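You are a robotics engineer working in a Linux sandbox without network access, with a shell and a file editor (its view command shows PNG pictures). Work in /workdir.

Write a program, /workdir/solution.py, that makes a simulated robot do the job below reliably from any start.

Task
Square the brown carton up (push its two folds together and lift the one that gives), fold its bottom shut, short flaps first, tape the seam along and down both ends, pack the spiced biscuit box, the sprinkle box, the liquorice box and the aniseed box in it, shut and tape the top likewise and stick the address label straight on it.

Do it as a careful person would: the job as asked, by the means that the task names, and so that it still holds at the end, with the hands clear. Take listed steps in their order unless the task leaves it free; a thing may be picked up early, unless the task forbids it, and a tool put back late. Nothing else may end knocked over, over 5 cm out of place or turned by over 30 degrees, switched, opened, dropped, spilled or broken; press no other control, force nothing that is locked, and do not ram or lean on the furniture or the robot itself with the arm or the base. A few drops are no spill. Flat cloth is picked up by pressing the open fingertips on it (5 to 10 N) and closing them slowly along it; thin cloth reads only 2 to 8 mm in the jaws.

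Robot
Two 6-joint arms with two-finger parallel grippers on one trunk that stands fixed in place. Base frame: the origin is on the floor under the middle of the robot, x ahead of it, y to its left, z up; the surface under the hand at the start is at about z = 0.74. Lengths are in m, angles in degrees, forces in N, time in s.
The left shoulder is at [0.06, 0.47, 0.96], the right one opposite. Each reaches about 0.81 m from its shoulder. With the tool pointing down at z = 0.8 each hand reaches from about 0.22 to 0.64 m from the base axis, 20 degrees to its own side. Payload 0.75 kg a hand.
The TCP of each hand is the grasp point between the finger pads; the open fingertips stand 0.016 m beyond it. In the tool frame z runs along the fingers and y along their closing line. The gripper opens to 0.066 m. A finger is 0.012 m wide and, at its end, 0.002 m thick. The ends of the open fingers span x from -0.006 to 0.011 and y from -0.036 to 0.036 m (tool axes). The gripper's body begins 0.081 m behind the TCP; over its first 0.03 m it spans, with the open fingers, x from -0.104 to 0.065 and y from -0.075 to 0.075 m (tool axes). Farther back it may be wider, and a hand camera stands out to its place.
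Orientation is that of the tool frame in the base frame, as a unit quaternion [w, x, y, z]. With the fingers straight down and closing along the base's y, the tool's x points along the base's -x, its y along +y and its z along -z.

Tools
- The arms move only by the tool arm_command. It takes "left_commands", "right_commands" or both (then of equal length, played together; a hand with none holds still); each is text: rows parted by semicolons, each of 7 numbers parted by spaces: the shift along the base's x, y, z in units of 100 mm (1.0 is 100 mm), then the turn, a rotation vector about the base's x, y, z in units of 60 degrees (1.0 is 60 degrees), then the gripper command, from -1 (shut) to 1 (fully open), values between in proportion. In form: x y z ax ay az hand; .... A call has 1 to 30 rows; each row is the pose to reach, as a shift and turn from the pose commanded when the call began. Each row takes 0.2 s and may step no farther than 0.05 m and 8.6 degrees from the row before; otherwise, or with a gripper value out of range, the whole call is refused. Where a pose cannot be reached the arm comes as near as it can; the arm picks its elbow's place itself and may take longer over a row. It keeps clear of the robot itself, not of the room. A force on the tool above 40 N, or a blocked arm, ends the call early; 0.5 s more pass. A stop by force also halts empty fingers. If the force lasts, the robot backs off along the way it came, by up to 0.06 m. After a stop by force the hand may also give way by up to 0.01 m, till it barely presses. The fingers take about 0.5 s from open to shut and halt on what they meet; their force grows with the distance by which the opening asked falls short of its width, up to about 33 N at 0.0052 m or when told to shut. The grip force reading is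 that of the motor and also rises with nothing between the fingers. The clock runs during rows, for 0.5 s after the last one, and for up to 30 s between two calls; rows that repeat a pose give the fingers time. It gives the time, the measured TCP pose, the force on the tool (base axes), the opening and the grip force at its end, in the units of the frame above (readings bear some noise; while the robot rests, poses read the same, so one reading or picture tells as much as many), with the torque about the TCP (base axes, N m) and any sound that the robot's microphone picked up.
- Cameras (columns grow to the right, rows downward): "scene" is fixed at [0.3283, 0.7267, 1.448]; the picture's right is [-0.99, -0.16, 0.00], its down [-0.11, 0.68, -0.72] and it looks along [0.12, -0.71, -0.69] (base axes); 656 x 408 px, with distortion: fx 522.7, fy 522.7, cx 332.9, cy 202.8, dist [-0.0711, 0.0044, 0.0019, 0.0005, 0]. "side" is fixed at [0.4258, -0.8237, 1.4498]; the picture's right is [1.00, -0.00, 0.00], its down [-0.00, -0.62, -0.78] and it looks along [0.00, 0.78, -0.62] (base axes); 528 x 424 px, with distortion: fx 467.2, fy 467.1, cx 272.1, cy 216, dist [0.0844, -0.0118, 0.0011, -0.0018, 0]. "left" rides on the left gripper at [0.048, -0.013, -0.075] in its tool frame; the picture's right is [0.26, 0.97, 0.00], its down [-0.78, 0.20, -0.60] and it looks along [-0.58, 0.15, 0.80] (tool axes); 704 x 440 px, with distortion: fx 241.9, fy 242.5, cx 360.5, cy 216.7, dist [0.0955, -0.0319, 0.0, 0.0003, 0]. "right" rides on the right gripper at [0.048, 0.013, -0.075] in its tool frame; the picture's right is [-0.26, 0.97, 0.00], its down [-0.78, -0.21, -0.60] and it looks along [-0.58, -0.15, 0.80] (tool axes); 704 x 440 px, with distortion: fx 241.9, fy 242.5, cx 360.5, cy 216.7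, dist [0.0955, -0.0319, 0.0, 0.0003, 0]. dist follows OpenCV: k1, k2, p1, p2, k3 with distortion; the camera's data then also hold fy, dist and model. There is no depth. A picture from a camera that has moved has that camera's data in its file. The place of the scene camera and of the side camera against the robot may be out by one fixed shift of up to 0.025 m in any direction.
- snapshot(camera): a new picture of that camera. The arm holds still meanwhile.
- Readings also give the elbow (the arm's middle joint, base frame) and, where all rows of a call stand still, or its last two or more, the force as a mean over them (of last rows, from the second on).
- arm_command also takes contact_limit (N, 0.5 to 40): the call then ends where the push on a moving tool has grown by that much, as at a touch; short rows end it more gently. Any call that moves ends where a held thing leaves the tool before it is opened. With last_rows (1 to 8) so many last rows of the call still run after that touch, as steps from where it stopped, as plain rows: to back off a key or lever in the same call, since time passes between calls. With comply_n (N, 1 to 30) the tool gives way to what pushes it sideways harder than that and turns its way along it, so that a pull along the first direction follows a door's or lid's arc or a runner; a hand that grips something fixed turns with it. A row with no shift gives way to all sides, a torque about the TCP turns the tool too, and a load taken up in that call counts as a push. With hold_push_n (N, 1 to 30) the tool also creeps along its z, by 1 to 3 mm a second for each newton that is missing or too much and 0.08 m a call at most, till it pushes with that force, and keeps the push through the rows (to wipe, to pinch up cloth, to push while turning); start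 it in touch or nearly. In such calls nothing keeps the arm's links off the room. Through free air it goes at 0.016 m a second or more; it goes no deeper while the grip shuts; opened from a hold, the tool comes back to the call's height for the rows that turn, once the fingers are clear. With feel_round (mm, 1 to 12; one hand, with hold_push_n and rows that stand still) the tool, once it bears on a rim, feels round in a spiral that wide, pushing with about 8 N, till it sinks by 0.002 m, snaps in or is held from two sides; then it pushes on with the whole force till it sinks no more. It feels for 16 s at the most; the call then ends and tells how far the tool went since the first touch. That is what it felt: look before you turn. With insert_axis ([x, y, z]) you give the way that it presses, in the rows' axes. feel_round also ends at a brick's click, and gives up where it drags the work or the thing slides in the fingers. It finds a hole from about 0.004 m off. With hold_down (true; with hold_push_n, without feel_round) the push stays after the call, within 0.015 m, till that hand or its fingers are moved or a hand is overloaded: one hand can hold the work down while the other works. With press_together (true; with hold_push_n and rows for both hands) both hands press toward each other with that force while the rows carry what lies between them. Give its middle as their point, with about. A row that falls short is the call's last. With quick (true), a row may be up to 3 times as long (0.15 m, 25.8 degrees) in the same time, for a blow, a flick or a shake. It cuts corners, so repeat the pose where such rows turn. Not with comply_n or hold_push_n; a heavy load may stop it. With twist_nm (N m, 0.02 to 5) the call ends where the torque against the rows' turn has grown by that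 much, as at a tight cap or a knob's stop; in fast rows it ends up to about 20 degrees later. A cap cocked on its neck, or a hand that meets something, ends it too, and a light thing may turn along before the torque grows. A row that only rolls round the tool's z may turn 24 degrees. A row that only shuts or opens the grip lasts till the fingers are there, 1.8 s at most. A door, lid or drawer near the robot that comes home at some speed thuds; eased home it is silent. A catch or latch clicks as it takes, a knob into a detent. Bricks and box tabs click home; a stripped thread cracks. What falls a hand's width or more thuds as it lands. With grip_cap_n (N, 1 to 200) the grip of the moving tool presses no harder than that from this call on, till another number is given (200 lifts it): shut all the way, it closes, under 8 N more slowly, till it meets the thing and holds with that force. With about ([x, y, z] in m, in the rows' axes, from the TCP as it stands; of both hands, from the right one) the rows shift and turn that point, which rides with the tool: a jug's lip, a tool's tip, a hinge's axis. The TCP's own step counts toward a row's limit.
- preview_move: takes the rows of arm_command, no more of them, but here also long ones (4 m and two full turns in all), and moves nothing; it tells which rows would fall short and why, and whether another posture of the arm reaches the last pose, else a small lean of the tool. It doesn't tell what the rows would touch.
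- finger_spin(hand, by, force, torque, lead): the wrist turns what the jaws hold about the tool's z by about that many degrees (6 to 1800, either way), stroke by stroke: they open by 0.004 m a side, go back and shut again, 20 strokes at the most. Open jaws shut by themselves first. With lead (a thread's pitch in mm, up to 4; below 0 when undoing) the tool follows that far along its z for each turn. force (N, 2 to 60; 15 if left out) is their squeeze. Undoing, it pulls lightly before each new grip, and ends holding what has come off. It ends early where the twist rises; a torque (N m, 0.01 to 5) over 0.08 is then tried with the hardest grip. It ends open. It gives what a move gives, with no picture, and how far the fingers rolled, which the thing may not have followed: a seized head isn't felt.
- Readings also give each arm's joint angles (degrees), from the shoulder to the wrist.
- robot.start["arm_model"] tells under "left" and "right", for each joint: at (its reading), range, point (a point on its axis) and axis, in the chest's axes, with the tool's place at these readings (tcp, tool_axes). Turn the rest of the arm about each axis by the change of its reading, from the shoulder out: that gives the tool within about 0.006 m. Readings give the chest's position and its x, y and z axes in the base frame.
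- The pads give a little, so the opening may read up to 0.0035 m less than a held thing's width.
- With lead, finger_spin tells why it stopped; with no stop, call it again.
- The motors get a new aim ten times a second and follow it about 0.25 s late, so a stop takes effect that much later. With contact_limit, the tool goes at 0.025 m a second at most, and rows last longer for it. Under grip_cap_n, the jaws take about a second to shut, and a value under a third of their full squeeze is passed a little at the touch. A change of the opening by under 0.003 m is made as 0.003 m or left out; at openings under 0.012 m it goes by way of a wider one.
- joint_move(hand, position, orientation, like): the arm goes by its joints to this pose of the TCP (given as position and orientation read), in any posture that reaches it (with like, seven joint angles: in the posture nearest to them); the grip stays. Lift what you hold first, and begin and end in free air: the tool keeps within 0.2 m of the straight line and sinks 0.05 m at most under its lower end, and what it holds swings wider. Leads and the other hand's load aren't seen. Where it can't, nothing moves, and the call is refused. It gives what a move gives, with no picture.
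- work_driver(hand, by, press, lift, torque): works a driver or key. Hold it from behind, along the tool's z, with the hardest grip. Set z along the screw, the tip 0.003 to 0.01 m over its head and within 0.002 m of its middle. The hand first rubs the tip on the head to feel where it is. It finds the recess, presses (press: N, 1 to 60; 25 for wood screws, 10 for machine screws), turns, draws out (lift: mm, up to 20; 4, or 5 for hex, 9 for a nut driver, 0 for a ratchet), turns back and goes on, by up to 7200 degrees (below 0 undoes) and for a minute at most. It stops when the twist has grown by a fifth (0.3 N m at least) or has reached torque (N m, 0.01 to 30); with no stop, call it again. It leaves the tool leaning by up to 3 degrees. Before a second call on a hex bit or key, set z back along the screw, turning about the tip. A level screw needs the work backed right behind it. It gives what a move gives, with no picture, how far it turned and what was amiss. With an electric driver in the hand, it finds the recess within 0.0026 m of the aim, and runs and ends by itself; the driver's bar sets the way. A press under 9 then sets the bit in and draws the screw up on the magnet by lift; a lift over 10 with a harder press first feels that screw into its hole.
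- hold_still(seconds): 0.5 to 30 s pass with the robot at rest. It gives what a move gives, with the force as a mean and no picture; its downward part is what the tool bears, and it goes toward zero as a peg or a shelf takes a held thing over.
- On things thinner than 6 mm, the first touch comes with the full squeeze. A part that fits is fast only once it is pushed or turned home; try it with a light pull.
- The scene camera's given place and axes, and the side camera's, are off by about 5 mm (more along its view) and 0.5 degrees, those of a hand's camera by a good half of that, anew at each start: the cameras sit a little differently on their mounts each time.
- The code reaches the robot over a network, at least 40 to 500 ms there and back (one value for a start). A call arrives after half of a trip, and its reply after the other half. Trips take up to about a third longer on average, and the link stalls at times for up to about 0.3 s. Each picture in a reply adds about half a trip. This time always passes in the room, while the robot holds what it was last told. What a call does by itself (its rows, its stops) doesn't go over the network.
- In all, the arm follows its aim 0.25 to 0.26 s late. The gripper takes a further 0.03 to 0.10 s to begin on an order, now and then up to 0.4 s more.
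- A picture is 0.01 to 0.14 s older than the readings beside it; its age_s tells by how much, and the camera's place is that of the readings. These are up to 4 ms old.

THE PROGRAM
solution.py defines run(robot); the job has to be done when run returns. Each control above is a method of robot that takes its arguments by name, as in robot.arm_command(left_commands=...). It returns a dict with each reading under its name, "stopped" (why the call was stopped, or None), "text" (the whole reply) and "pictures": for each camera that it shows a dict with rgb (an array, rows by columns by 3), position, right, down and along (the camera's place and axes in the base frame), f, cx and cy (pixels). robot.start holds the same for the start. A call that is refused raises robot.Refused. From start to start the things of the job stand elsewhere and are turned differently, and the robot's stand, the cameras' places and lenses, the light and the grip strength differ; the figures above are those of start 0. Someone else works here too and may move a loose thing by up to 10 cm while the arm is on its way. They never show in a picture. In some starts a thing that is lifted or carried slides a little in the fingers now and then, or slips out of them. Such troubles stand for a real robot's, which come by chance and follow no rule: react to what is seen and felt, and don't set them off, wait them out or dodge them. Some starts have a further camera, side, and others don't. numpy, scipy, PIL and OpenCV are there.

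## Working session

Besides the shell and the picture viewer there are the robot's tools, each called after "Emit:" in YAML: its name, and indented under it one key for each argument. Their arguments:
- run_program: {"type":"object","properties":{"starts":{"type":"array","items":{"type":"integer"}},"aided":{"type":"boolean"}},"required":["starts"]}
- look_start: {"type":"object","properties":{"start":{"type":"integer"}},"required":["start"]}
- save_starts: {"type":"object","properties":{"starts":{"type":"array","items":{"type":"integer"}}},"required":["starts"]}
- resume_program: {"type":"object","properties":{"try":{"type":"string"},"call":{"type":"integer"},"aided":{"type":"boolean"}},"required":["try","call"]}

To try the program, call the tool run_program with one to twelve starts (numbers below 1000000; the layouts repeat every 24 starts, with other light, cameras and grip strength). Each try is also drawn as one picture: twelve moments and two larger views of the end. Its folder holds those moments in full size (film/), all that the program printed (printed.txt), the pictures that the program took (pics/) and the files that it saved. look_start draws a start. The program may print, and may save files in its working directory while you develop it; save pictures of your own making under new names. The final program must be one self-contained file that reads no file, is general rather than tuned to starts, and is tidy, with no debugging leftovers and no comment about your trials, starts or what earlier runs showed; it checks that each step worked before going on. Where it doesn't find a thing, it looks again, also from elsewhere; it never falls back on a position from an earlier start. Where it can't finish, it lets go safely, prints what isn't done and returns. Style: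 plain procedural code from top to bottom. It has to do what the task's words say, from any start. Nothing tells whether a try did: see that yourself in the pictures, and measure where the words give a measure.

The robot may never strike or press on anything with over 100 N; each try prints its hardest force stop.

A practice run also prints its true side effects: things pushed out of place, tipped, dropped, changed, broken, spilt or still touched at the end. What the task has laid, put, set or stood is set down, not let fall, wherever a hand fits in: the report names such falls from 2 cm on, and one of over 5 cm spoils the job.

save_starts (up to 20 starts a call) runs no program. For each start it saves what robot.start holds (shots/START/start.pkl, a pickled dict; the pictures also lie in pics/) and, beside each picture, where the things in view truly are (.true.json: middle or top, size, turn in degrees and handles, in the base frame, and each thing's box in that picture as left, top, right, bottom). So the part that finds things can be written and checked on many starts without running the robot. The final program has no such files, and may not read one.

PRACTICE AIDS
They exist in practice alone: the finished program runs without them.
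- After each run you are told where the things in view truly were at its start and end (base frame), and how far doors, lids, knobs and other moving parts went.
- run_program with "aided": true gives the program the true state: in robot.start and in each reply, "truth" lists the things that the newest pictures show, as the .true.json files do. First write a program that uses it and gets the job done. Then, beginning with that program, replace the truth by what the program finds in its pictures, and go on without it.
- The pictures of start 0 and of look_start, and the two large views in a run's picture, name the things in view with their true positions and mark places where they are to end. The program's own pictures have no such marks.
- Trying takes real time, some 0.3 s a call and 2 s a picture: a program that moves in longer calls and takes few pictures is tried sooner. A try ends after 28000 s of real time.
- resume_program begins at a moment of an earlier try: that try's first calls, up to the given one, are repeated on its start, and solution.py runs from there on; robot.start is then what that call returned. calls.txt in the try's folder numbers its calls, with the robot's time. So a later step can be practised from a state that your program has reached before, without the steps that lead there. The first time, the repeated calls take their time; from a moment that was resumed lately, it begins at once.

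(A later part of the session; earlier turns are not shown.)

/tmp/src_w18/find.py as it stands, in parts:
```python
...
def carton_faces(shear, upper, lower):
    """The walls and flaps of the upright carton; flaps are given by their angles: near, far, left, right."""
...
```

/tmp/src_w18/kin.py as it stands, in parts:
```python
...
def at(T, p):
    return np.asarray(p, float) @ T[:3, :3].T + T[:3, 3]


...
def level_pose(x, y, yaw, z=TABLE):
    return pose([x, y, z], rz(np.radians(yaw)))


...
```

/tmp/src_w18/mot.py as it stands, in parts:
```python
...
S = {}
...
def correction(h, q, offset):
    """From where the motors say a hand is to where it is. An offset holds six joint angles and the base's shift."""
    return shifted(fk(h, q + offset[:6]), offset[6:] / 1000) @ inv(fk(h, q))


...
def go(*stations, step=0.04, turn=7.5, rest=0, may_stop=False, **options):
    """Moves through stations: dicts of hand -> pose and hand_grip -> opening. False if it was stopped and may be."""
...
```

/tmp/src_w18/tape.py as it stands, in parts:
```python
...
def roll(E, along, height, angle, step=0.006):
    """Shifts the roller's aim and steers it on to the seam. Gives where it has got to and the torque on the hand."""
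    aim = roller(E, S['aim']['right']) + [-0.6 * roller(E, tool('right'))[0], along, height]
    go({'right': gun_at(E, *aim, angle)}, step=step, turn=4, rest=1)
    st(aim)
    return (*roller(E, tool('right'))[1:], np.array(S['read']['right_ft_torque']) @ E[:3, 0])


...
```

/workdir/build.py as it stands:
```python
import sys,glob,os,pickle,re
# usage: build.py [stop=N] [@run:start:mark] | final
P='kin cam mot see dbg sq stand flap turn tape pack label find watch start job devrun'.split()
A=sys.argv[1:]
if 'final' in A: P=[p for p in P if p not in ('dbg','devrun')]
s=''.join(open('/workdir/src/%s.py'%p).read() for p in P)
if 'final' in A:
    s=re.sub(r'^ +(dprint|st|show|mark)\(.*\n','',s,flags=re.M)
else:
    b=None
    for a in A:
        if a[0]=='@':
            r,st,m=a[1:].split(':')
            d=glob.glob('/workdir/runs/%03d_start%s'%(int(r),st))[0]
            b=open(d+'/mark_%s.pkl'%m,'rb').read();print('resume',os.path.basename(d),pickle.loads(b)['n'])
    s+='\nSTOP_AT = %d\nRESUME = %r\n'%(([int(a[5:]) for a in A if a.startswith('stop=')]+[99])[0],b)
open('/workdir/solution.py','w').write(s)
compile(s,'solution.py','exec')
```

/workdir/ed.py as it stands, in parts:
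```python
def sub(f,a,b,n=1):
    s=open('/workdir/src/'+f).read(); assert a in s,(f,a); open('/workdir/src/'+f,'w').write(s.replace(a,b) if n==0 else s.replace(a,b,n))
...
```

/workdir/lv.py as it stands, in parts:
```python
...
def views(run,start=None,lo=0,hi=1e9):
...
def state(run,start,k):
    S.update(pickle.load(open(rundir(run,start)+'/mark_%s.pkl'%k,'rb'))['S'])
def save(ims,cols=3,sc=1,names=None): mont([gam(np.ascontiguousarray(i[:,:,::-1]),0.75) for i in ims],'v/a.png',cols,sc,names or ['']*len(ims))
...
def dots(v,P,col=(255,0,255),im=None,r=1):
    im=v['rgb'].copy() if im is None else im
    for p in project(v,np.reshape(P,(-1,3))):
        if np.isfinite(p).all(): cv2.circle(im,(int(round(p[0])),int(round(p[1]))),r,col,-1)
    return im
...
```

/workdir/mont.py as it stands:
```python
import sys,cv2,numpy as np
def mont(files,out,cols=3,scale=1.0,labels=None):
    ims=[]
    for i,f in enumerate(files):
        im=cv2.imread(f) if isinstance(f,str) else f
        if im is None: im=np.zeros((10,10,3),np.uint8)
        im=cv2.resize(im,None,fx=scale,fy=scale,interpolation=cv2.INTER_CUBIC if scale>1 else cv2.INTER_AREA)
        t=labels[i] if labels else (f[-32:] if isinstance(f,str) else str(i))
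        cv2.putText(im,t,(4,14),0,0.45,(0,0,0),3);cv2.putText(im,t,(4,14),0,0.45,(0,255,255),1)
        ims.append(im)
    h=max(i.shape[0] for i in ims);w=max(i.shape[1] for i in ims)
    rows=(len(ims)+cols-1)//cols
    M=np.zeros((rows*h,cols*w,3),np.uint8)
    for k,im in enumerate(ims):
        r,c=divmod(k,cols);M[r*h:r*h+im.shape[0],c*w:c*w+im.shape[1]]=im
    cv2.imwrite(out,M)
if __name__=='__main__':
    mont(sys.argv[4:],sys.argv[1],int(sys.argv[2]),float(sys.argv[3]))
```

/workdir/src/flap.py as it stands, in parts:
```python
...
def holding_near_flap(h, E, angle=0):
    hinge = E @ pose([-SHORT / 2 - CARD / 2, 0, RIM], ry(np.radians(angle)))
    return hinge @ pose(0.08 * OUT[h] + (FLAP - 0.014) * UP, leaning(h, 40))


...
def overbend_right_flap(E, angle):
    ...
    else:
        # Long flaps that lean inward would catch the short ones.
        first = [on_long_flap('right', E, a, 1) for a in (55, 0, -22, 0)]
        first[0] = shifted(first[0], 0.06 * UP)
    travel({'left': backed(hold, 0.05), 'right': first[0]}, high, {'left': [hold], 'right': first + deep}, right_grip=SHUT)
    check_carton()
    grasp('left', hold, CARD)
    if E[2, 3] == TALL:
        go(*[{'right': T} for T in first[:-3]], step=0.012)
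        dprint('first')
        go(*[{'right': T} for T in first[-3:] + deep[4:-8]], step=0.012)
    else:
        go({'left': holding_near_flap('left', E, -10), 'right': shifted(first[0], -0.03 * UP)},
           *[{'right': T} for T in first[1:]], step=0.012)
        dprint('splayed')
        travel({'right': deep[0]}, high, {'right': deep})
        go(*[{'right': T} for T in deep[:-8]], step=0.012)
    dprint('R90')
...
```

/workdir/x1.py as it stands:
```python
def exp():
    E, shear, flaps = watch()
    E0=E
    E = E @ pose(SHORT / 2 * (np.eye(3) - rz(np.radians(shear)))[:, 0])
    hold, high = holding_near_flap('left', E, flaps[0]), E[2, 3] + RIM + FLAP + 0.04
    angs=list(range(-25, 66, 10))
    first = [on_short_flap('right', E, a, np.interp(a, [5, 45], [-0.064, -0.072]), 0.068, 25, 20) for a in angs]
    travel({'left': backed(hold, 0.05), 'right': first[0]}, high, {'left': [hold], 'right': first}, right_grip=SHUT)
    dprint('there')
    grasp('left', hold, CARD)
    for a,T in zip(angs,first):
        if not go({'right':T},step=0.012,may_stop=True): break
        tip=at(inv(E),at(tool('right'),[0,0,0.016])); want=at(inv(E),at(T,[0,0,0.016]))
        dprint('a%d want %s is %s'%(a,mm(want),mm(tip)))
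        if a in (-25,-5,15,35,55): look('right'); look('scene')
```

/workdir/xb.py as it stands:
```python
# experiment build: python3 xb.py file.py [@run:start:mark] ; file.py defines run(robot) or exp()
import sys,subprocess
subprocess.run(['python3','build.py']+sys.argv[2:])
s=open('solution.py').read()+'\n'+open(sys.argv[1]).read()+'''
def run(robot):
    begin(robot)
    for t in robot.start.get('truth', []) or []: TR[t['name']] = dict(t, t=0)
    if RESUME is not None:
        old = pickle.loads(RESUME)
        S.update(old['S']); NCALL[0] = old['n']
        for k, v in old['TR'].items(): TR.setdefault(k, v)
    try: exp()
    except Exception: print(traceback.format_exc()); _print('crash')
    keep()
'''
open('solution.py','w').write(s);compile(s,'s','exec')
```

View /workdir/v/a.png

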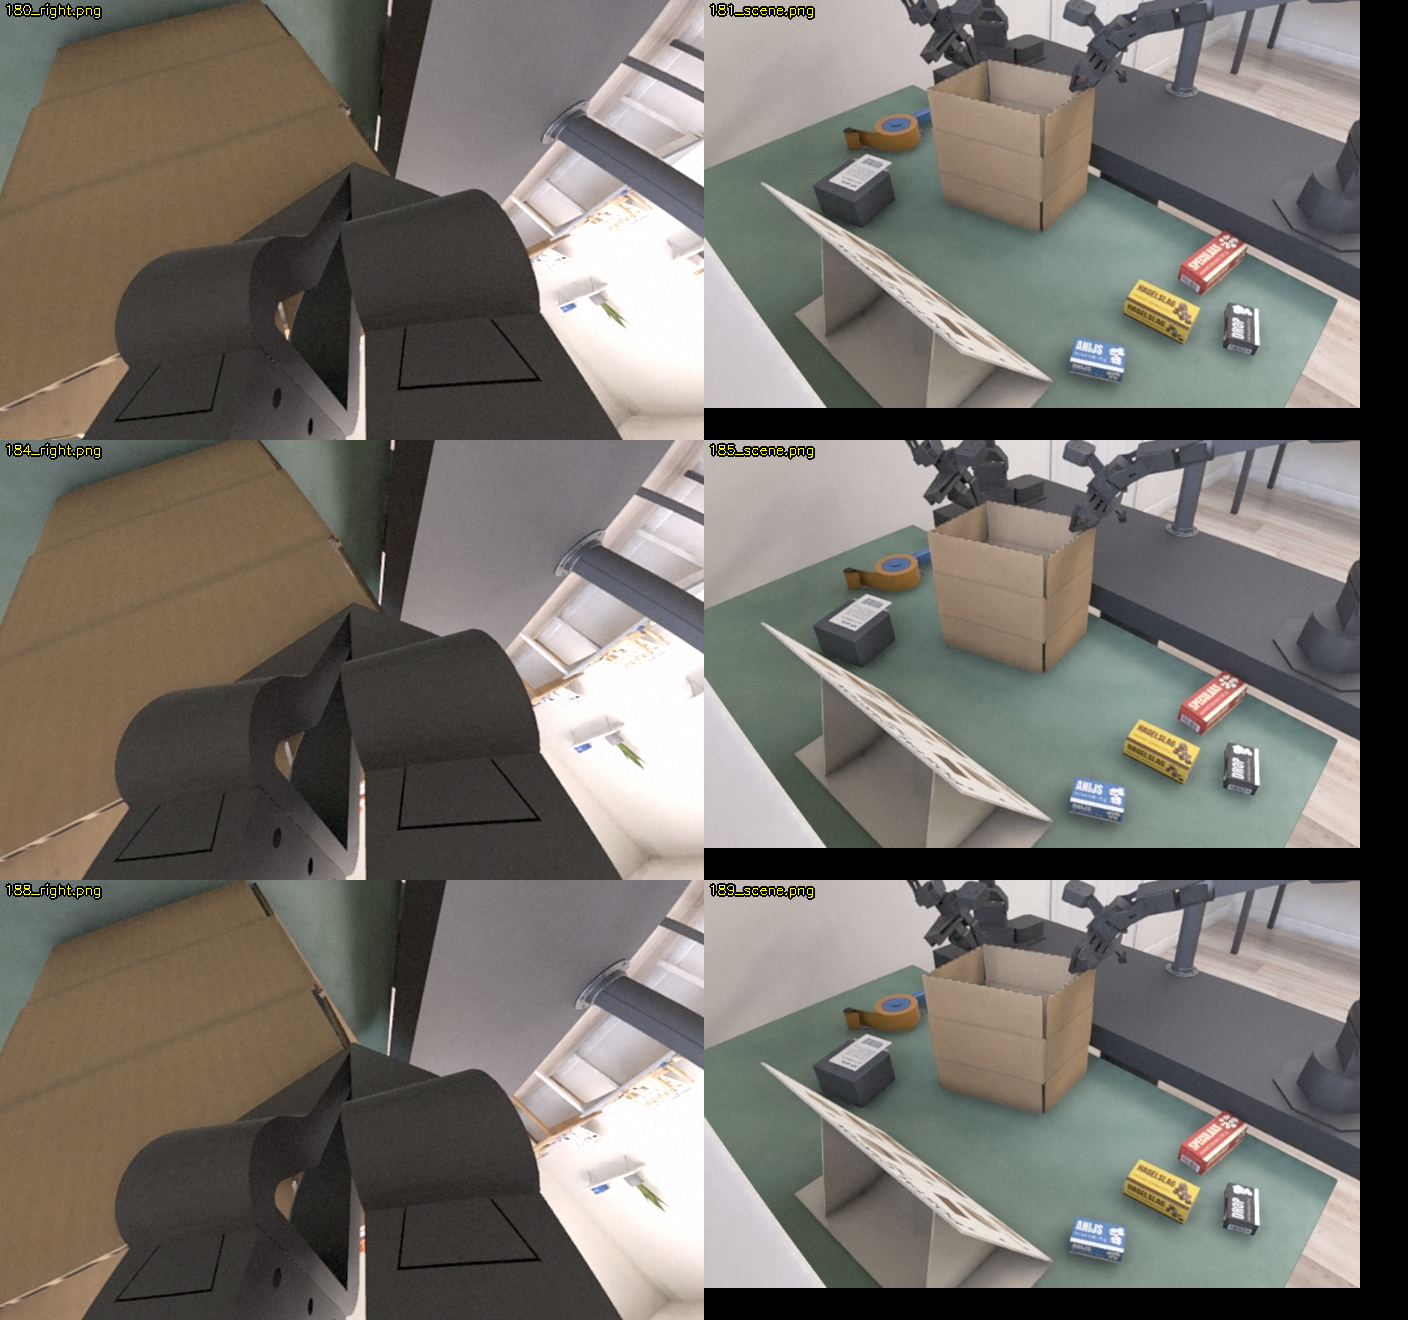

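```bash
cd /workdir && cat lv.py | head -60; grep -n "def arm_points" -A16 src/*.py; grep -n "def carton_\|def panels\|def tube" src/*.py
```

```text
PARTS='kin cam mot see sq stand flap turn tape pack label find watch start'.split()
import sys,glob,json,pickle,os
exec(''.join(open('/workdir/src/%s.py'%p).read() for p in PARTS))
from dev import gam,draw
from mont import mont
np.set_printoptions(precision=3,suppress=True,linewidth=200)
def dprint(*a): print(*a)
def rundir(run,start=None): return [x for x in sorted(glob.glob('/workdir/runs/%03d_*'%run)) if start is None or x.endswith('start%d'%start)][0]
def views(run,start=None,lo=0,hi=1e9):
    d=rundir(run,start);A=pickle.load(open(d+'/views.pkl','rb'))
    fs=sorted(glob.glob(d+'/pics/*.png'),key=lambda f:int(os.path.basename(f).split('_')[0]))[-len(A):]
    V=[]
    for v,f in zip(A,fs):
        assert f.endswith(v['camera']+'.png')
        if lo<=v['n']<=hi:
            for k in ('colours','clear'): v.pop(k,0)
            v['rgb']=np.ascontiguousarray(cv2.imread(f)[:,:,::-1]);V.append(v)
    return V
def state(run,start,k):
    S.update(pickle.load(open(rundir(run,start)+'/mark_%s.pkl'%k,'rb'))['S'])
def save(ims,cols=3,sc=1,names=None): mont([gam(np.ascontiguousarray(i[:,:,::-1]),0.75) for i in ims],'v/a.png',cols,sc,names or ['']*len(ims))
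def gl(TR):
    g=TR['blue tape gun'];c=np.array(g['centre']);d=c-np.array(g['handles'][0])
    return level_pose(c[0],c[1],np.degrees(np.arctan2(d[1],d[0])-np.arctan2(0.0175,0.0935)),0.769)
def dif(A,B,m=360):
    D=inv(B)@A;return '%3.0f %3.0f %5.1f'%(*(D[:2,3]*1000),(np.degrees(np.arctan2(D[1,0],D[0,0]))+m/2)%m-m/2)
def dots(v,P,col=(255,0,255),im=None,r=1):
    im=v['rgb'].copy() if im is None else im
    for p in project(v,np.reshape(P,(-1,3))):
        if np.isfinite(p).all(): cv2.circle(im,(int(round(p[0])),int(round(p[1]))),r,col,-1)
    return im
def over(v,faces,col=(255,0,255),im=None):
    colours(v);sm=rim_samples(faces);k,_=on_silhouette(v,sm)
    return dots(v,sm[k,0],col,im)
def mm(v): return ' '.join('%.0f' % x for x in np.array(v) * 1000)
src/pack.py:50:def arm_points(h, T):
src/pack.py-51-    """Points on an open hand and on the forearm behind it."""
src/pack.py-52-    forearm = [np.linspace(*fk(h, q, True)[1:], 8) + 0.04 * d for q in postures(h, T)[:1] for d in np.vstack([np.eye(3), -np.eye(3)])]
src/pack.py-53-    return np.vstack([at(T, hand_points(OPEN)), *forearm])
src/pack.py-54-
src/pack.py-55-
src/pack.py-56-def obstacles():
src/pack.py-57-    """The cuboids round the carton, the label feeder and the board that stands behind them, once they are known."""
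src/pack.py-58-    if 'stations' not in S:
src/pack.py-59-        return []
src/pack.py-60-    board = pose([S['label'][0, 3] + 0.28, 0.05, TABLE]), (0.4, 0.6, 0.35)
src/pack.py-61-    return [carton_solid(*S['maybe'][0]), feeder(), board]
src/pack.py-62-
src/pack.py-63-
src/pack.py-64-def ways_to_pick(B, size, others, carton):
src/pack.py-65-    """Each hand, box pose and hold with which a box can be taken from among other things."""
src/pack.py-66-    far = max(B[0, 3] + 0.07, 0.65)
src/devrun.py:4:def carton_state(views):
src/find.py:191:def carton_faces(shear, upper, lower):
src/pack.py:102:def carton_solid(level, p):
src/watch.py:15:def carton_shape(level):
src/watch.py:48:def carton_state(views):
```

```bash
cd /workdir && sed -n 185,215p src/find.py; cat > t1.py <<'E'
from lv import *
state(143,1016,7)
V=[v for v in views(146,1016,150,170) if v['camera']=='right']
ims=[]
for v in V[:4]:
    level,p=v['maybe'][0]
    E=level_pose(p[0],p[1],p[2],level)
    P=[]
    for f in carton_faces(p[3],p[4:8],p[8:12]):
        f=np.array(f)
        for a,b in zip(f,np.roll(f,1,0)): P+=list(np.linspace(a,b,40))
    im=dots(v,at(E,np.array(P)))
    T=correction('right',v['q'],S['offset']['right'])@v['tool']
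    dots(v,at(T,np.array([[x,0,0.016] for x in (-0.006,0,0.006,0.011)])),(0,255,0),im,2)
    ims.append(im)
save(ims,2,1.0)
E
python3 t1.py
```

```text
    """The label on its feeder, which is the one grey block on the right."""
    score = seen_from_above(views, [grey_colour(v) - table_colour(v) for v in views], [LABEL_LEVEL - 0.005])
    _, x, y, _ = best_place(score, rectangle(0.135, 0.118, 0.03), 0.14, range(-45, 45, 15), around([0.65, -0.36], 0.27))
    return fit_label(views, LABEL_LEVEL, (x - 0.015, y), range(-66, 67, 6))


def carton_faces(shear, upper, lower):
    """The walls and flaps of the upright carton; flaps are given by their angles: near, far, left, right."""
    a = np.radians(shear)
    x, y = (SHORT / 2 + CARD * np.cos(a)) * rz(a)[:, 0], np.array([0, LONG / 2 + CARD * np.cos(a), 0])
    faces = []
    for k, (out, half) in enumerate(((-x, y), (x, y), (y, x), (-y, x))):
        inward = unit(np.cross(half, UP)) * -np.sign(np.cross(half, UP) @ out)
        faces.append([out + i * half + j * TOP * UP for i, j in ((-1, -1), (1, -1), (1, 1), (-1, 1))])
        for up, angle in ((UP, np.radians(upper[k])), (-UP, np.radians(lower[k]))):
            hinge, edge = out + up * (RIM + 0.002 * np.sin(angle)), half - unit(half) * 0.005
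            free = (FLAP if k < 2 else FLAP - CARD) * (up * np.cos(angle) + inward * np.sin(angle))
            faces.append([hinge - edge, hinge + edge, hinge + edge + free, hinge - edge + free])
    return np.array(faces)


def lying_tube(x, y, yaw, angle):
    """The middle of the tube that lies on a long wall at x and y, with its short walls raised by an angle."""
    t = np.radians(angle)
    return level_pose(x, y, yaw) @ pose([0, -SHORT / 2 * np.cos(t), SIDE * np.sin(t) + CARD * np.cos(t) ** 2])


def lying_faces(p):
    return at(lying_tube(*p[:4]) @ pose([0, 0, 0], ry(-np.pi / 2)), carton_faces(p[3] - 90, p[4:8], p[8:12]))
```

View /workdir/v/a.png

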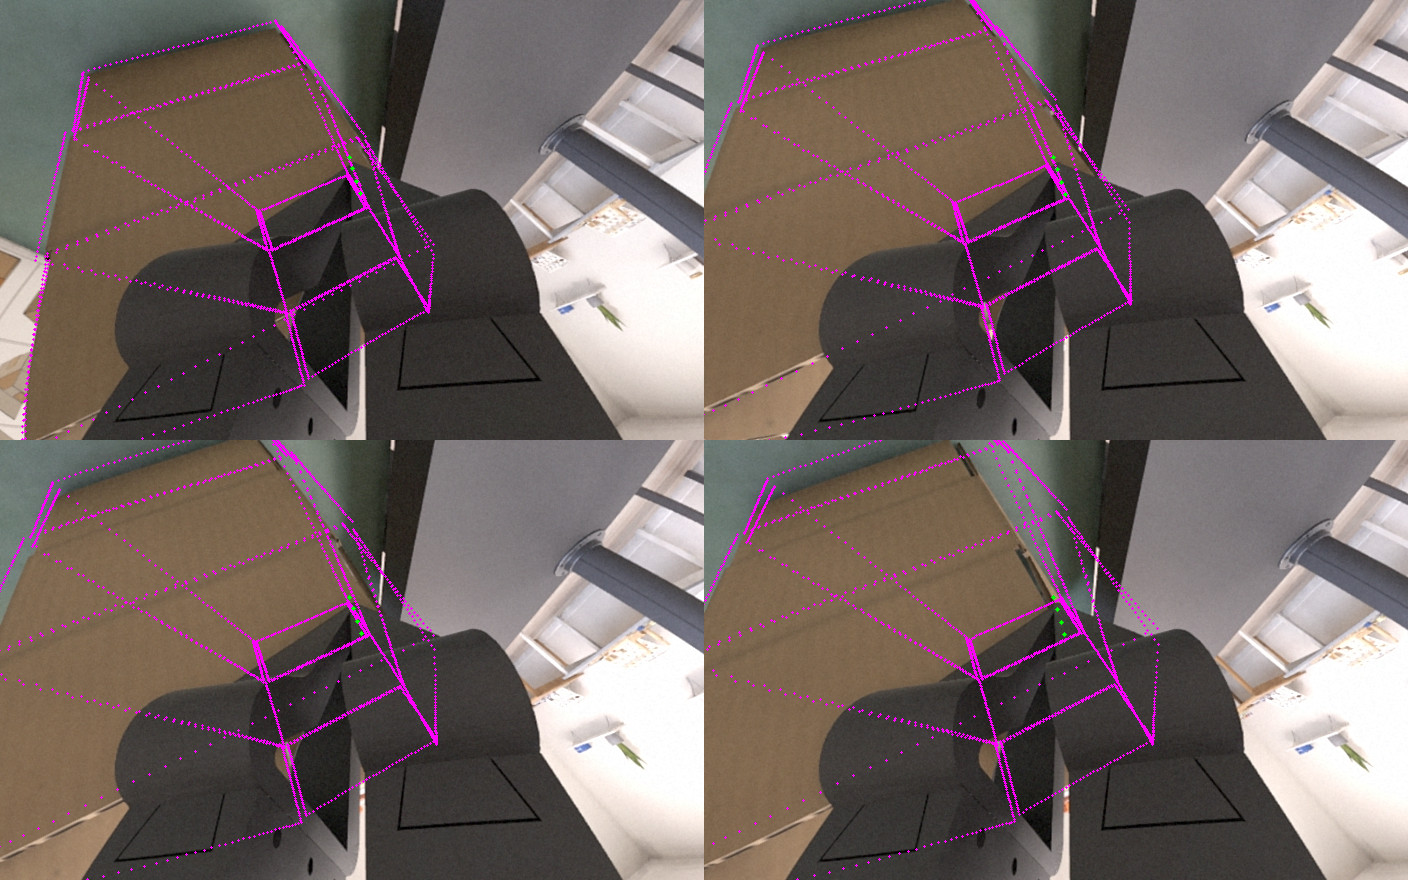

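```bash
cd /workdir && grep -n "def hand_points" -A16 src/*.py; grep -n "FINGER\|def finger\|def own_" -A3 src/see.py src/cam.py | head -60; grep -h "  first \|  R90 " runs/143_start*/log.txt runs/140_start*/log.txt | grep first | cut -c1-110;  for s in 1008 1016 1013 1010 1014 1018 73 75 85 89 95; do awk '/== 7 /{f=1} f&&/grasp/{print;exit}' runs/143_start$s/log.txt | cut -c1-120; done
```

```text
src/pack.py:15:def hand_points(gap):
src/pack.py-16-    """Points on a hand's fingers, rail, cameras and wrist, in the tool frame."""
src/pack.py-17-    fingers = [(x, s * (gap / 2 + y), 0.016 - d) for d in np.linspace(0, 0.085, 8) for s in (1, -1)
src/pack.py-18-               for x in (-0.003 - 0.4 * min(d, 0.05), 0.008 + 0.27 * d) for y in (0, 0.002 + 0.4 * min(d, 0.06))]
src/pack.py-19-    return np.vstack([fingers, lattice((-0.025, 0.025), (-0.075, 0.075), (-0.095, -0.075), 5),
src/pack.py-20-                      lattice((0.03, 0.063), (-0.025, 0.025), (-0.1, -0.072), 3),
src/pack.py-21-                      lattice((-0.12, -0.05), (-0.022, 0.022), (-0.14, -0.095), 3),
src/pack.py-22-                      lattice((-0.033, 0.033), (-0.033, 0.033), (-0.22, -0.1), 4)])
src/pack.py-23-
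src/pack.py-24-
src/pack.py-25-def deck_room(h, T):
src/pack.py-26-    """How far an open hand is from the robot's deck, as the motors reckon it."""
src/pack.py-27-    return min([distance_to(DECK, at(fk(h, q - S['offset'][h][:6]), hand_points(OPEN))).min() for q in postures(h, T)[:1]] or [0])
src/pack.py-28-
src/pack.py-29-
src/pack.py-30-def can_follow(h, poses, least=6):
src/pack.py-31-    return (max(np.linalg.norm(T[:3, 3] - T[:3, 2] * HAND - SHOULDER[h]) for T in poses) < 0.595
src/see.py:6:FINGER = np.array([(x, y, z) for z, xs, ys in ((0.018, (-0.008, 0.011), (-0.002, 0.005)),
src/see.py-7-                                                (-0.035, (-0.011, 0.028), (-0.002, 0.026)),
src/see.py-8-                                                (-0.062, (-0.014, 0.034), (-0.002, 0.036)))
src/see.py-9-                   for x in xs for y in ys])
--
src/see.py:19:            c = at(inv(LENS[view['camera']]), (FINGER + [0, view['opening'] / 2, 0]) * [1, side, 1])
src/see.py-20-            uv = c[:, :2] / np.maximum(c[:, 2:], 0.004) * 1.04 * view['K'][0, 0] + view['K'][:2, 2]
src/see.py-21-            cv2.fillConvexPoly(mask, cv2.convexHull(uv.astype(np.int32)), 0)
src/see.py-22-    return cv2.erode(mask, np.ones((11, 11), np.uint8))
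172   first | C[260 -115 876] y-71 t90 w88 L0 R63 F-1 B-3 F[-3  7  0][ 1 -4  3]
138   first | C[252 -119 876] y-71 t90 w89 L0 R64 F-1 B-3 F[-1  5  0][-1 -4  3]
206   first | C[258 -113 876] y-71 t90 w86 L0 R61 F-0 B-4 F[0 4 1][ 1 -4  3]
183   first | C[260 -103 876] y-72 t90 w87 L0 R61 F0 B-3 F[-1  3  4][-1 -7  1]
170   first | C[287 -38 900] y-64 t90 w92 L28 R2 F4 B-1 F[ 1  1 13][  1 -14  15]
228   first | C[277 -114 876] y-84 t90 w90 L36 R60 F1 B-2 F[-2  4  0][-3 -7  1]
134   first | C[257 -119 876] y-74 t90 w91 L0 R64 F-1 B-6 F[-2  3  1][ 1 -4  3]
156   first | C[253 -108 876] y-73 t90 w88 L-0 R61 F2 B-2 F[-1  3  1][-1 -5  3]
153   first | C[259 -115 876] y-71 t90 w89 L0 R62 F-0 B-3 F[-2  5  1][-1 -5  3]
183   first | C[267 -89 876] y-72 t90 w86 L-0 R61 F-1 B-4 F[0 5 0][-3 -9  2]
196   first | C[269 -104 876] y-72 t90 w88 L0 R64 F2 B-3 F[0 0 3][-2 -6  1]
190   first | C[259 -125 876] y-71 t90 w87 L-0 R61 F2 B-2 F[0 3 4][ 2 -4  3]
177   first | C[260 -105 876] y-65 t90 w77 L0 R48 F0 B-11 F[0 4 3][ 2 -6 10]
257   first | C[280 -116 877] y-73 t90 w90 L68 R73 F7 B0 F[-2  2  1][0 0 2]
376   first | C[257 -113 876] y-72 t90 w86 L0 R61 F-1 B-3 F[-1  4  2][ 1 -4  4]
475   first | C[285 -105 877] y-78 t90 w90 L71 R75 F8 B-0 F[-2  2  0][-2 -1 -1]
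170   first | C[264 -102 876] y-72 t90 w85 L0 R62 F-2 B-5 F[-2  7  0][-2 -8  2]
198   first | C[322 -83 876] y-72 t90 w79 L-0 R51 F-1 B-11 F[-1  4  2][ -3 -12   8]
174   first | C[280 -56 876] y-72 t90 w84 L0 R59 F-1 B-6 F[-2  6  0][ -4 -10   2]
378   first | C[261 -91 876] y-72 t90 w85 L-0 R62 F-1 B-5 F[-2  6  1][-2 -8  4]
144   first | C[263 -103 876] y-73 t90 w86 L0 R62 F-0 B-4 F[-3  6  0][-1 -7  2]
121   first | C[255 -118 876] y-73 t90 w85 L0 R65 F-4 B-6 F[-2  5  1][-1 -6  2]
135   first | C[260 -39 876] y-72 t90 w85 L0 R60 F-0 B-4 F[-2  6  0][-2 -9  2]
281   first | C[277 -85 876] y-68 t90 w80 L-1 R54 F-1 B-12 F[-2  8  2][ -2 -12   9]
140   first | C[261 -112 876] y-71 t90 w86 L0 R62 F1 B-4 F[0 3 3][-1 -6  3]
191   first | C[260 -111 876] y-73 t90 w86 L-0 R61 F2 B-2 F[-1  6  1][-1 -7  2]
171   grasp 2.3 | C[260 -115 877] y-71 t90 w80 L0 R-0 F-1 B-1 F[-2  6  0][1 0 2]
148   grasp 2.5 | C[263 -101 876] y-73 t90 w79 L-0 R-0 F3 B-1 F[0 1 4][1 0 2]
205   grasp 2.6 | C[258 -113 876] y-71 t90 w78 L0 R-0 F0 B-2 F[-1  4  1][0 1 1]
137   grasp 2.5 | C[251 -119 877] y-72 t90 w83 L0 R-0 F-1 B-3 F[-2  4 -1][0 0 1]
182   grasp 2.2 | C[260 -103 876] y-72 t90 w80 L0 R-0 F0 B0 F[-1  1  4][1 0 2]
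133   grasp 2.3 | C[257 -119 877] y-74 t90 w84 L0 R-0 F-1 B-6 F[0 3 0][0 0 1]
155   grasp 2.3 | C[252 -108 877] y-74 t90 w80 L-0 R-0 F2 B1 F[0 2 1][ 0 -1  1]
152   grasp 2.3 | C[258 -115 876] y-71 t90 w80 L0 R-0 F-0 B-0 F[-2  2  0][1 0 2]
182   grasp 2.4 | C[261 -91 877] y-73 t90 w75 L-0 R-0 F-1 B-1 F[-1  1  0][-2 -1  0]
195   grasp 2.5 | C[269 -104 876] y-73 t90 w80 L0 R0 F2 B-0 F[ 0 -1  2][0 0 0]
189   grasp 2.5 | C[259 -125 876] y-71 t90 w81 L-0 R-0 F2 B0 F[1 1 2][0 1 2]
```

```bash
cd /workdir && sed -i 's/\[-0.064, -0.072\]/[-0.052, -0.07]/; s/if a in (-25,-5,15,35,55)/if a in ()/' x1.py && python3 xb.py x1.py @143:1016:7
```

```text
resume 143_start1016 139
```

Emit:
resume_program:
  try: "143_start1016"
  call: 139
  aided: true

```text
start 1016: the program ran to its end; ended at 256 s after 20 calls; force stops 0; side effects: parcel right bottom is still touched; parcel front bottom is still touched; picture: runs/147_start1016/film.png
truly, at the start (base frame, m): brown carton middle [0.391, -0.021, 0.742], turned -101.0 degrees; spiced biscuit box middle [0.254, 0.337, 0.76], turned 173.0 degrees; brown carton inside top [0.348, -0.013, 0.828], turned -101.0 degrees; sprinkle box middle [0.4, 0.193, 0.76], turned 94.0 degrees; liquorice box middle [0.532, 0.165, 0.755], turned 99.0 degrees; aniseed box middle [0.564, 0.299, 0.756], turned 118.0 degrees; address label middle [0.581, -0.33, 0.815], turned -74.0 degrees; blue tape gun middle [0.358, -0.486, 0.769], turned -3.0 degrees; label feeder middle [0.606, -0.323, 0.777], turned -74.0 degrees; brown carton left bottom flap middle [0.31, 0.031, 0.749], turned to 0.0 degrees (shut 90.0, open 0.0); brown carton left wall middle [0.398, 0.013, 0.749], turned to 2.0 degrees (shut 90.0, open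 0.0); brown carton right top flap middle [0.44, -0.24, 0.745], turned to -0.0 degrees (shut 90.0, open 0.0); brown carton back top flap middle [0.451, -0.206, 0.752], turned to 0.0 degrees (shut 90.0, open 0.0); brown carton front bottom flap middle [0.299, -0.003, 0.742], turned to 0.0 degrees (shut 90.0, open 0.0); brown carton left top flap middle [0.486, -0.004, 0.749], turned to 0.0 degrees (shut 90.0, open 0.0); brown carton back wall middle [0.359, -0.188, 0.752], turned to 178.0 degrees (shut 90.0, open 0.0)
truly, at the end (base frame, m): brown carton middle [0.251, -0.104, 0.876], turned -75.0 degrees; spiced biscuit box middle [0.254, 0.337, 0.76], turned 173.0 degrees; sprinkle box middle [0.421, 0.323, 0.76], turned 97.0 degrees; liquorice box middle [0.357, 0.44, 0.755], turned -156.0 degrees; aniseed box middle [0.564, 0.299, 0.756], turned 118.0 degrees; address label middle [0.581, -0.33, 0.815], turned -74.0 degrees; brown carton right bottom flap middle [0.327, -0.147, 0.966], turned to -1.0 degrees (shut 90.0, open 0.0); brown carton front bottom flap middle [0.253, -0.103, 0.97], turned to 3.8 degrees (shut 90.0, open 0.0); brown carton right wall middle [0.327, -0.147, 0.876], turned to 135.0 degrees (shut 90.0, open 0.0); brown carton left bottom flap middle [0.263, 0.087, 0.966], turned to -0.4 degrees (shut 90.0, open 0.0); brown carton back bottom flap middle [0.34, 0.044, 0.97], turned to -0.7 degrees (shut 90.0, open 0.0); brown carton left wall middle [0.263, 0.087, 0.876], turned to 135.0 degrees (shut 90.0, open 0.0); brown carton back wall middle [0.34, 0.044, 0.876], turned to 45.0 degrees (shut 90.0, open 0.0); brown carton right top flap middle [0.329, -0.148, 0.786], turned to -2.2 degrees (shut 90.0, open 0.0); brown carton front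 top flap middle [0.255, -0.103, 0.783], turned to 5.5 degrees (shut 90.0, open 0.0); brown carton left top flap middle [0.264, 0.087, 0.786], turned to 0.0 degrees (shut 90.0, open 0.0)
truly, parts that move: brown carton left bottom flap turns from 90 (shut) to 0 (open) degrees: 0 at the start, -0.4 to 0.2 on the way, -0.4 at the end; brown carton left wall turns from 90 (shut) to 0 (open) degrees: 2 at the start, 2 to 135 on the way, 135 at the end; brown carton right top flap turns from 90 (shut) to 0 (open) degrees: -0 at the start, -2.2 to -0 on the way, -2.2 at the end; brown carton back top flap turns from 90 (shut) to 0 (open) degrees: 0 at the start, 0 to 0 on the way, 0 at the end; brown carton front bottom flap turns from 90 (shut) to 0 (open) degrees: 0 at the start, 0 to 4.2 on the way, 3.8 at the end; brown carton left top flap turns from 90 (shut) to 0 (open) degrees: 0 at the start, 0 to 0 on the way, 0 at the end; brown carton back wall turns from 90 (shut) to 0 (open) degrees: 178 at the start, 45 to 178 on the way, 45 at the end; brown carton right bottom flap turns from 90 (shut) to 0 (open) degrees: -0 at the start, -1 to 2.5 on the way, -1 at the end
```

```bash
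cd /workdir && cut -c1-190 runs/147_start1016/log.txt
```

```text
144   watch q0.95 tall [345 -92] y17 a-10 [ 5 -1  4  2] ERR -4 1 y-0.2 | C[263 -105 876] y-73 t90 w79 L0 R-0 F-0 B-1 F[ 8 -4  3][7 0 2]
145   there | C[263 -105 876] y-73 t90 w79 L0 R-0 F-0 B-1 F[ 1 -2  2][2 1 3]
149   grasp 2.5 | C[263 -101 876] y-73 t90 w79 L-0 R-0 F4 B-1 F[ 1 -1  5][-1  0  1]
150   a-25 want -52 -155 106 is -53 -154 104 | C[263 -101 876] y-73 t90 w79 L-0 R-0 F4 B-1 F[ 2 -2  5][0 0 1]
151   a-15 want -52 -144 111 is -53 -143 109 | C[263 -101 876] y-73 t90 w79 L-0 R-0 F4 B-1 F[ 1 -2  5][-5 -2 -2]
152   a-5 want -52 -132 113 is -53 -131 112 | C[263 -101 876] y-73 t90 w79 L-0 R-0 F4 B-1 F[ 1 -1  4][-4 -3 -1]
153   a5 want -52 -120 114 is -53 -126 113 | C[263 -101 876] y-73 t90 w80 L-0 R2 F4 B-1 F[0 1 5][-4 -6  0]
154   a15 want -57 -108 112 is -51 -121 109 | C[264 -100 876] y-72 t90 w87 L-0 R2 F4 B-1 F[-1  4  6][ 7 -5  2]
155   a25 want -61 -97 109 is -52 -114 106 | C[262 -101 876] y-73 t90 w102 L-0 R1 F4 B-1 F[-2  3  6][ 8 -4  1]
156   a35 want -66 -87 104 is -57 -101 101 | C[259 -102 876] y-74 t90 w127 L-0 R-0 F4 B-1 F[-2  3  6][ 9 -3  2]
157   a45 want -70 -77 96 is -59 -93 95 | C[256 -102 876] y-74 t90 w135 L-0 R-1 F4 B-1 F[-2  3  6][10 -4  3]
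158   a55 want -70 -69 88 is -57 -88 87 | C[253 -103 876] y-75 t90 w135 L-0 R-1 F4 B-1 F[-4  4  6][ 7 -7  4]
159   a65 want -70 -58 80 is -54 -82 78 | C[251 -104 876] y-75 t90 w135 L-0 R-1 F4 B-1 F[-3  4  6][  5 -11   1]
```

```bash
cd /workdir && python3 - <<'E'
from ed import *
sub('flap.py',"""        go(*[{'right': T} for T in first[:-3]], step=0.012)
""","""        go({'left': holding_near_flap('left', E, min(angle, -4)), 'turn': 4}, *[{'right': T} for T in first[:-3]], step=0.012)
""")
E
python3 build.py stop=8 @143:1016:7
```

```text
resume 143_start1016 139
```

Emit:
resume_program:
  try: "143_start1016"
  call: 139
  aided: true

```text
start 1016: the program ran to its end; ended at 579 s after 206 calls; force stops 0; side effects: none; picture: runs/148_start1016/film.png
truly, at the start (base frame, m): brown carton middle [0.391, -0.021, 0.742], turned -101.0 degrees; spiced biscuit box middle [0.254, 0.337, 0.76], turned 173.0 degrees; brown carton inside top [0.348, -0.013, 0.828], turned -101.0 degrees; sprinkle box middle [0.4, 0.193, 0.76], turned 94.0 degrees; liquorice box middle [0.532, 0.165, 0.755], turned 99.0 degrees; aniseed box middle [0.564, 0.299, 0.756], turned 118.0 degrees; address label middle [0.581, -0.33, 0.815], turned -74.0 degrees; blue tape gun middle [0.358, -0.486, 0.769], turned -3.0 degrees; label feeder middle [0.606, -0.323, 0.777], turned -74.0 degrees; brown carton left bottom flap middle [0.31, 0.031, 0.749], turned to 0.0 degrees (shut 90.0, open 0.0); brown carton left wall middle [0.398, 0.013, 0.749], turned to 2.0 degrees (shut 90.0, open 0.0); brown carton right top flap middle [0.44, -0.24, 0.745], turned to -0.0 degrees (shut 90.0, open 0.0); brown carton back top flap middle [0.451, -0.206, 0.752], turned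 to 0.0 degrees (shut 90.0, open 0.0); brown carton front bottom flap middle [0.299, -0.003, 0.742], turned to 0.0 degrees (shut 90.0, open 0.0); brown carton left top flap middle [0.486, -0.004, 0.749], turned to 0.0 degrees (shut 90.0, open 0.0); brown carton back wall middle [0.359, -0.188, 0.752], turned to 178.0 degrees (shut 90.0, open 0.0)
truly, at the end (base frame, m): brown carton middle [0.253, -0.115, 0.876], turned -68.0 degrees; spiced biscuit box middle [0.254, 0.337, 0.76], turned 173.0 degrees; sprinkle box middle [0.421, 0.323, 0.76], turned 97.0 degrees; liquorice box middle [0.357, 0.44, 0.755], turned -156.0 degrees; aniseed box middle [0.564, 0.299, 0.756], turned 118.0 degrees; address label middle [0.581, -0.33, 0.815], turned -74.0 degrees; brown carton right bottom flap middle [0.365, -0.157, 0.924], turned to 88.6 degrees (shut 90.0, open 0.0); brown carton right wall middle [0.38, -0.198, 0.876], turned to 88.4 degrees (shut 90.0, open 0.0); brown carton front bottom flap middle [0.285, -0.102, 0.953], turned to 52.8 degrees (shut 90.0, open 0.0); brown carton back bottom flap middle [0.383, -0.067, 0.953], turned to 53.3 degrees (shut 90.0, open 0.0); brown carton right top flap middle [0.38, -0.199, 0.787], turned to -1.2 degrees (shut 90.0, open 0.0); brown carton back wall middle [0.415, -0.054, 0.876], turned to 91.6 degrees (shut 90.0, open 0.0); brown carton left bottom flap middle [0.304, -0.012, 0.924], turned to 88.6 degrees (shut 90.0, open 0.0); brown carton left wall middle [0.289, 0.028, 0.876], turned to 88.4 degrees (shut 90.0, open 0.0); brown carton front top flap middle [0.254, -0.115, 0.783], turned to 1.2 degrees (shut 90.0, open 0.0); blue tape gun middle [0.358, -0.486, 0.769], turned -3.0 degrees
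truly, parts that move: brown carton left bottom flap turns from 90 (shut) to 0 (open) degrees: 0 at the start, -1 to 108.8 on the way, 88.6 at the end; brown carton left wall turns from 90 (shut) to 0 (open) degrees: 2 at the start, 2 to 132.8 on the way, 88.4 at the end; brown carton right top flap turns from 90 (shut) to 0 (open) degrees: -0 at the start, -1.3 to -0 on the way, -1.2 at the end; brown carton back top flap turns from 90 (shut) to 0 (open) degrees: 0 at the start, 0 to 2.4 on the way, 0.7 at the end; brown carton front bottom flap turns from 90 (shut) to 0 (open) degrees: 0 at the start, -8.2 to 90.3 on the way, 52.8 at the end; brown carton left top flap turns from 90 (shut) to 0 (open) degrees: 0 at the start, -0.2 to 0 on the way, -0.2 at the end; brown carton back wall turns from 90 (shut) to 0 (open) degrees: 178 at the start, 47.2 to 178 on the way, 91.6 at the end; brown carton right bottom flap turns from 90 (shut) to 0 (open) degrees: -0 at the start, -0 to 141.3 on the way, 88.6 at the end
```

```bash
cd /workdir && cut -c1-190 runs/148_start1016/log.txt
```

```text
139 == 7 fold the bottom shut t=234
144   watch q0.95 tall [345 -92] y17 a-10 [ 5 -1  4  2] ERR -3 2 y-0.2 | C[263 -105 876] y-73 t90 w79 L0 R-0 F-0 B-1 F[ 8 -4  3][7 0 2]
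149   bare [0. 0. 0. 0.] | C[263 -105 876] y-73 t90 w79 L0 R-0 F-0 B-1 F[ 0 -2  2][1 1 3]
153   grasp 2.5 | C[264 -101 876] y-73 t90 w79 L-0 R-0 F4 B-1 F[ 1 -1  6][0 0 1]
154   first | C[250 -104 876] y-76 t90 w124 L-0 R17 F-8 B-1 F[-4  2  3][  5 -11   2]
155   R90 | C[256 -102 876] y-74 t90 w132 L-0 R7 F-3 B-1 F[-1 -1  2][-1 -4  1]
156   STOP stopped in row 6 (right hand): the force on the tool changed by as much as was asked; the commanded pose now l
156 Trouble: a move was cut short: stopped in row 6 (right hand): the force on the tool changed by as much as was asked; the commanded pose now lies on the row's line, as far along as the to
167   watch q0.94 tall [292 1] y18 a7 [93 -1  4  6] ERR -2 -1 y-0.9 | C[215 -36 876] y-71 t90 w95 L-0 R4 F-0 B-1 F[-5  3 -3][-6 -1 -4]
174   bare [0. 0. 0. 0.] | C[215 -36 876] y-71 t90 w95 L-0 R4 F-0 B-1 F[ 0  0 -3][0 0 3]
175   caged left 1.0 | C[221 -26 876] y-68 t90 w87 L-0 R4 F0 B-1 F[-1  4  0][-2 -6  1]
176   shoved | C[263 -104 876] y-72 t90 w81 L-0 R4 F0 B-1 F[-6  6  0][ 4  3 -1]
182   watch q0.95 tall [345 -87] y17 a-8 [ 6 -1  5  7] ERR -4 2 y-0.3 | C[263 -104 876] y-72 t90 w81 L-0 R4 F0 B-1 F[ 6 -4  3][-6  0 -3]
187   bare [0. 0. 0. 0.] | C[263 -104 876] y-72 t90 w81 L-0 R4 F0 B-1 F[ 1 -2  3][2 1 2]
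191   grasp 2.8 | C[264 -95 876] y-72 t90 w80 L-1 R4 F3 B-1 F[0 0 4][-1  1  2]
192   first | C[249 -97 876] y-75 t90 w121 L-1 R17 F-7 B-1 F[-4  1  2][  6 -10   2]
193   R90 | C[255 -95 876] y-72 t89 w131 L-1 R7 F-3 B-1 F[-1 -1  1][-3 -6  1]
194   STOP stopped in row 6 (right hand): the force on the tool changed by as much as was asked; the commanded pose now l
194 Trouble: a move was cut short: stopped in row 6 (right hand): the force on the tool changed by as much as was asked; the commanded pose now lies on the row's line, as far along as the to
205   watch q0.76 tall [309 -0] y15 a12 [93  0  4  3] ERR 4 8 y-5.1 | C[228 -50 876] y-70 t90 w98 L-1 R5 F0 B-1 F[-5  3 -3][-5 -1 -3]
211   bare [0.    0.    0.    0.015] | C[228 -50 876] y-70 t90 w98 L-1 R5 F0 B-1 F[-4  2  1][0 1 4]
212   caged left 1.0 | C[228 -29 876] y-64 t90 w85 L-1 R5 F0 B-1 F[-5  4  0][-1 -5  0]
213   shoved | C[255 -106 876] y-67 t90 w78 L-1 R5 F0 B-1 F[-6  6  1][ 3  3 -2]
219   watch q0.94 tall [336 -86] y22 a-11 [ 6 -1  3  7] ERR -3 1 y-0.4 | C[255 -106 876] y-67 t90 w78 L-1 R5 F0 B-1 F[ 6 -3  2][-6  1 -4]
224   bare [0. 0. 0. 0.] | C[255 -106 876] y-67 t90 w78 L-1 R5 F0 B-1 F[ 0 -1  3][2 0 2]
228   grasp 2.8 | C[256 -99 876] y-67 t90 w78 L-1 R5 F3 B-1 F[ 2 -1  4][0 0 1]
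229   first | C[241 -102 876] y-69 t90 w118 L-1 R19 F-7 B-1 F[-6  7  3][ 9 -9  5]
230   R90 | C[249 -100 876] y-67 t90 w132 L-1 R7 F-3 B-1 F[-2  3  2][-2 -5  1]
231   STOP stopped in row 5 (right hand): the force on the tool changed by as much as was asked; the commanded pose now l
231 Trouble: a move was cut short: stopped in row 5 (right hand): the force on the tool changed by as much as was asked; the commanded pose now lies on the row's line, as far along as the to
242   watch q0.94 tall [290 -14] y22 a12 [ 4 -1  7  7] ERR -4 1 y-0.7 | C[222 -65 876] y-67 t90 w102 L-1 R6 F-0 B-1 F[-4  2 -2][-5  0 -2]
248   bare [0. 0. 0. 0.] | C[222 -65 876] y-67 t90 w102 L-1 R6 F-0 B-1 F[-3  1  0][0 0 2]
249   caged left 1.0 | C[232 -53 876] y-61 t90 w90 L-1 R6 F0 B-1 F[-2  6  0][-2 -6  1]
250   shoved | C[257 -98 876] y-71 t90 w80 L-0 R6 F0 B-1 F[-6  7  0][3 2 0]
256   watch q0.95 tall [339 -80] y19 a-9 [ 6 -2  4  8] ERR -3 1 y0.1 | C[257 -97 876] y-71 t90 w80 L-0 R6 F0 B-1 F[ 5 -4  2][-7  0 -3]
261   bare [0. 0. 0. 0.] | C[257 -97 876] y-71 t90 w80 L-0 R6 F0 B-1 F[ 1 -1  2][1 1 2]
265   grasp 3.1 | C[255 -64 889] y-71 t90 w89 L38 R6 F2 B-1 F[ 2 -4  4][-1  1  2]
266   first | C[243 -68 887] y-72 t88 w110 L27 R11 F-2 B-8 F[-1  1  7][ 4 -7  3]
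267   R90 | C[244 -65 884] y-71 t88 w112 L26 R8 F-2 B-9 F[ 0 -1  6][-4 -6  3]
268   STOP stopped in row 7 (right hand): the force on the tool changed by as much as was asked; the commanded pose now l
268 Trouble: a move was cut short: stopped in row 7 (right hand): the force on the tool changed by as much as was asked; the commanded pose now lies on the row's line, as far along as the to
279   watch q0.95 tall [316 28] y14 a5 [93 -1 25 10] ERR -3 -1 y-0.8 | C[237 -1 876] y-75 t90 w94 L21 R8 F0 B-4 F[-5  3 -5][-4  0 -2]
286   bare [0. 0. 0. 0.] | C[232 14 876] y-75 t90 w89 L21 R8 F0 B-4 F[ 0 -1 -4][-2 -1  2]
287   caged left 1.0 | C[230 14 876] y-73 t90 w85 L21 R8 F0 B-3 F[-4  4  0][-2 -5 -1]
288   shoved | C[262 -104 876] y-72 t90 w81 L21 R8 F-1 B-3 F[-3  4  1][3 3 0]
294   watch q0.94 tall [344 -85] y18 a-8 [ 3 -3 24 10] ERR -4 1 y0.2 | C[263 -103 876] y-72 t90 w81 L21 R8 F-1 B-3 F[ 6 -4  3][-6  0 -3]
299   bare [0. 0. 0. 0.] | C[263 -103 876] y-72 t90 w81 L21 R8 F-1 B-3 F[ 0 -2  3][0 1 2]
303   grasp 2.8 | C[273 -126 877] y-73 t90 w84 L24 R8 F-0 B-3 F[-2  3  0][0 0 2]
304   first | C[263 -126 876] y-72 t89 w93 L24 R67 F-3 B-3 F[-2  2  7][ 2 -5  4]
305   R90 | C[272 -122 876] y-70 t90 w93 L24 R74 F-5 B-3 F[-2  5  6][ -1 -11  10]
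306   Rmax | C[261 -128 877] y-75 t90 w86 L24 R141 F-3 B-3 F[ 2 -2  3][ 0 11  0]
308   Rrest | C[266 -105 876] y-77 t90 w88 L24 R80 F-1 B-3 F[ 3 -4  1][5 3 0]
313   watch q0.93 tall [347 -84] y13 a-1 [-1 -3 28 85] ERR -3 2 y0.4 | C[266 -105 876] y-77 t90 w88 L24 R80 F-1 B-3 F[-4  2 -4][ 0  0 -1]
318   bare [0. 0. 0. 0.] | C[266 -105 876] y-77 t90 w88 L24 R80 F-1 B-3 F[ 2 -1  1][1 2 1]
320   grasp 2.5 | C[265 -105 876] y-77 t90 w88 L24 R80 F-1 B-3 F[ 1 -1  1][ 2 -1  5]
321   L | C[266 -106 876] y-78 t90 w88 L84 R80 F-2 B-3 F[ 1 -1 12][4 0 1]
322   L | C[266 -106 876] y-78 t90 w88 L107 R80 F-2 B-3 F[0 0 5][4 2 0]
323   near | C[269 -105 876] y-78 t90 w88 L109 R85 F46 B-3 F[-1  0  5][-4 -2  4]
327   far -2 1 6 | C[257 -114 876] y-70 t90 w89 L90 R90 F49 B90 F[1 2 8][-4 -2  0]
332   both | C[257 -111 876] y-70 t90 w88 L90 R90 F90 B90 F[ 0  5 13][-1  0  7]
334   rest | C[253 -115 876] y-68 t90 w88 L89 R89 F53 B53 F[-1  0 -3][5 3 1]
339   watch q0.95 tall [329 -81] y22 a-1 [56 55 81 87] ERR -4 1 y0.2 | C[253 -115 876] y-68 t90 w88 L89 R89 F53 B53 F[ 0 -1 -2][-6  0 -3]
```

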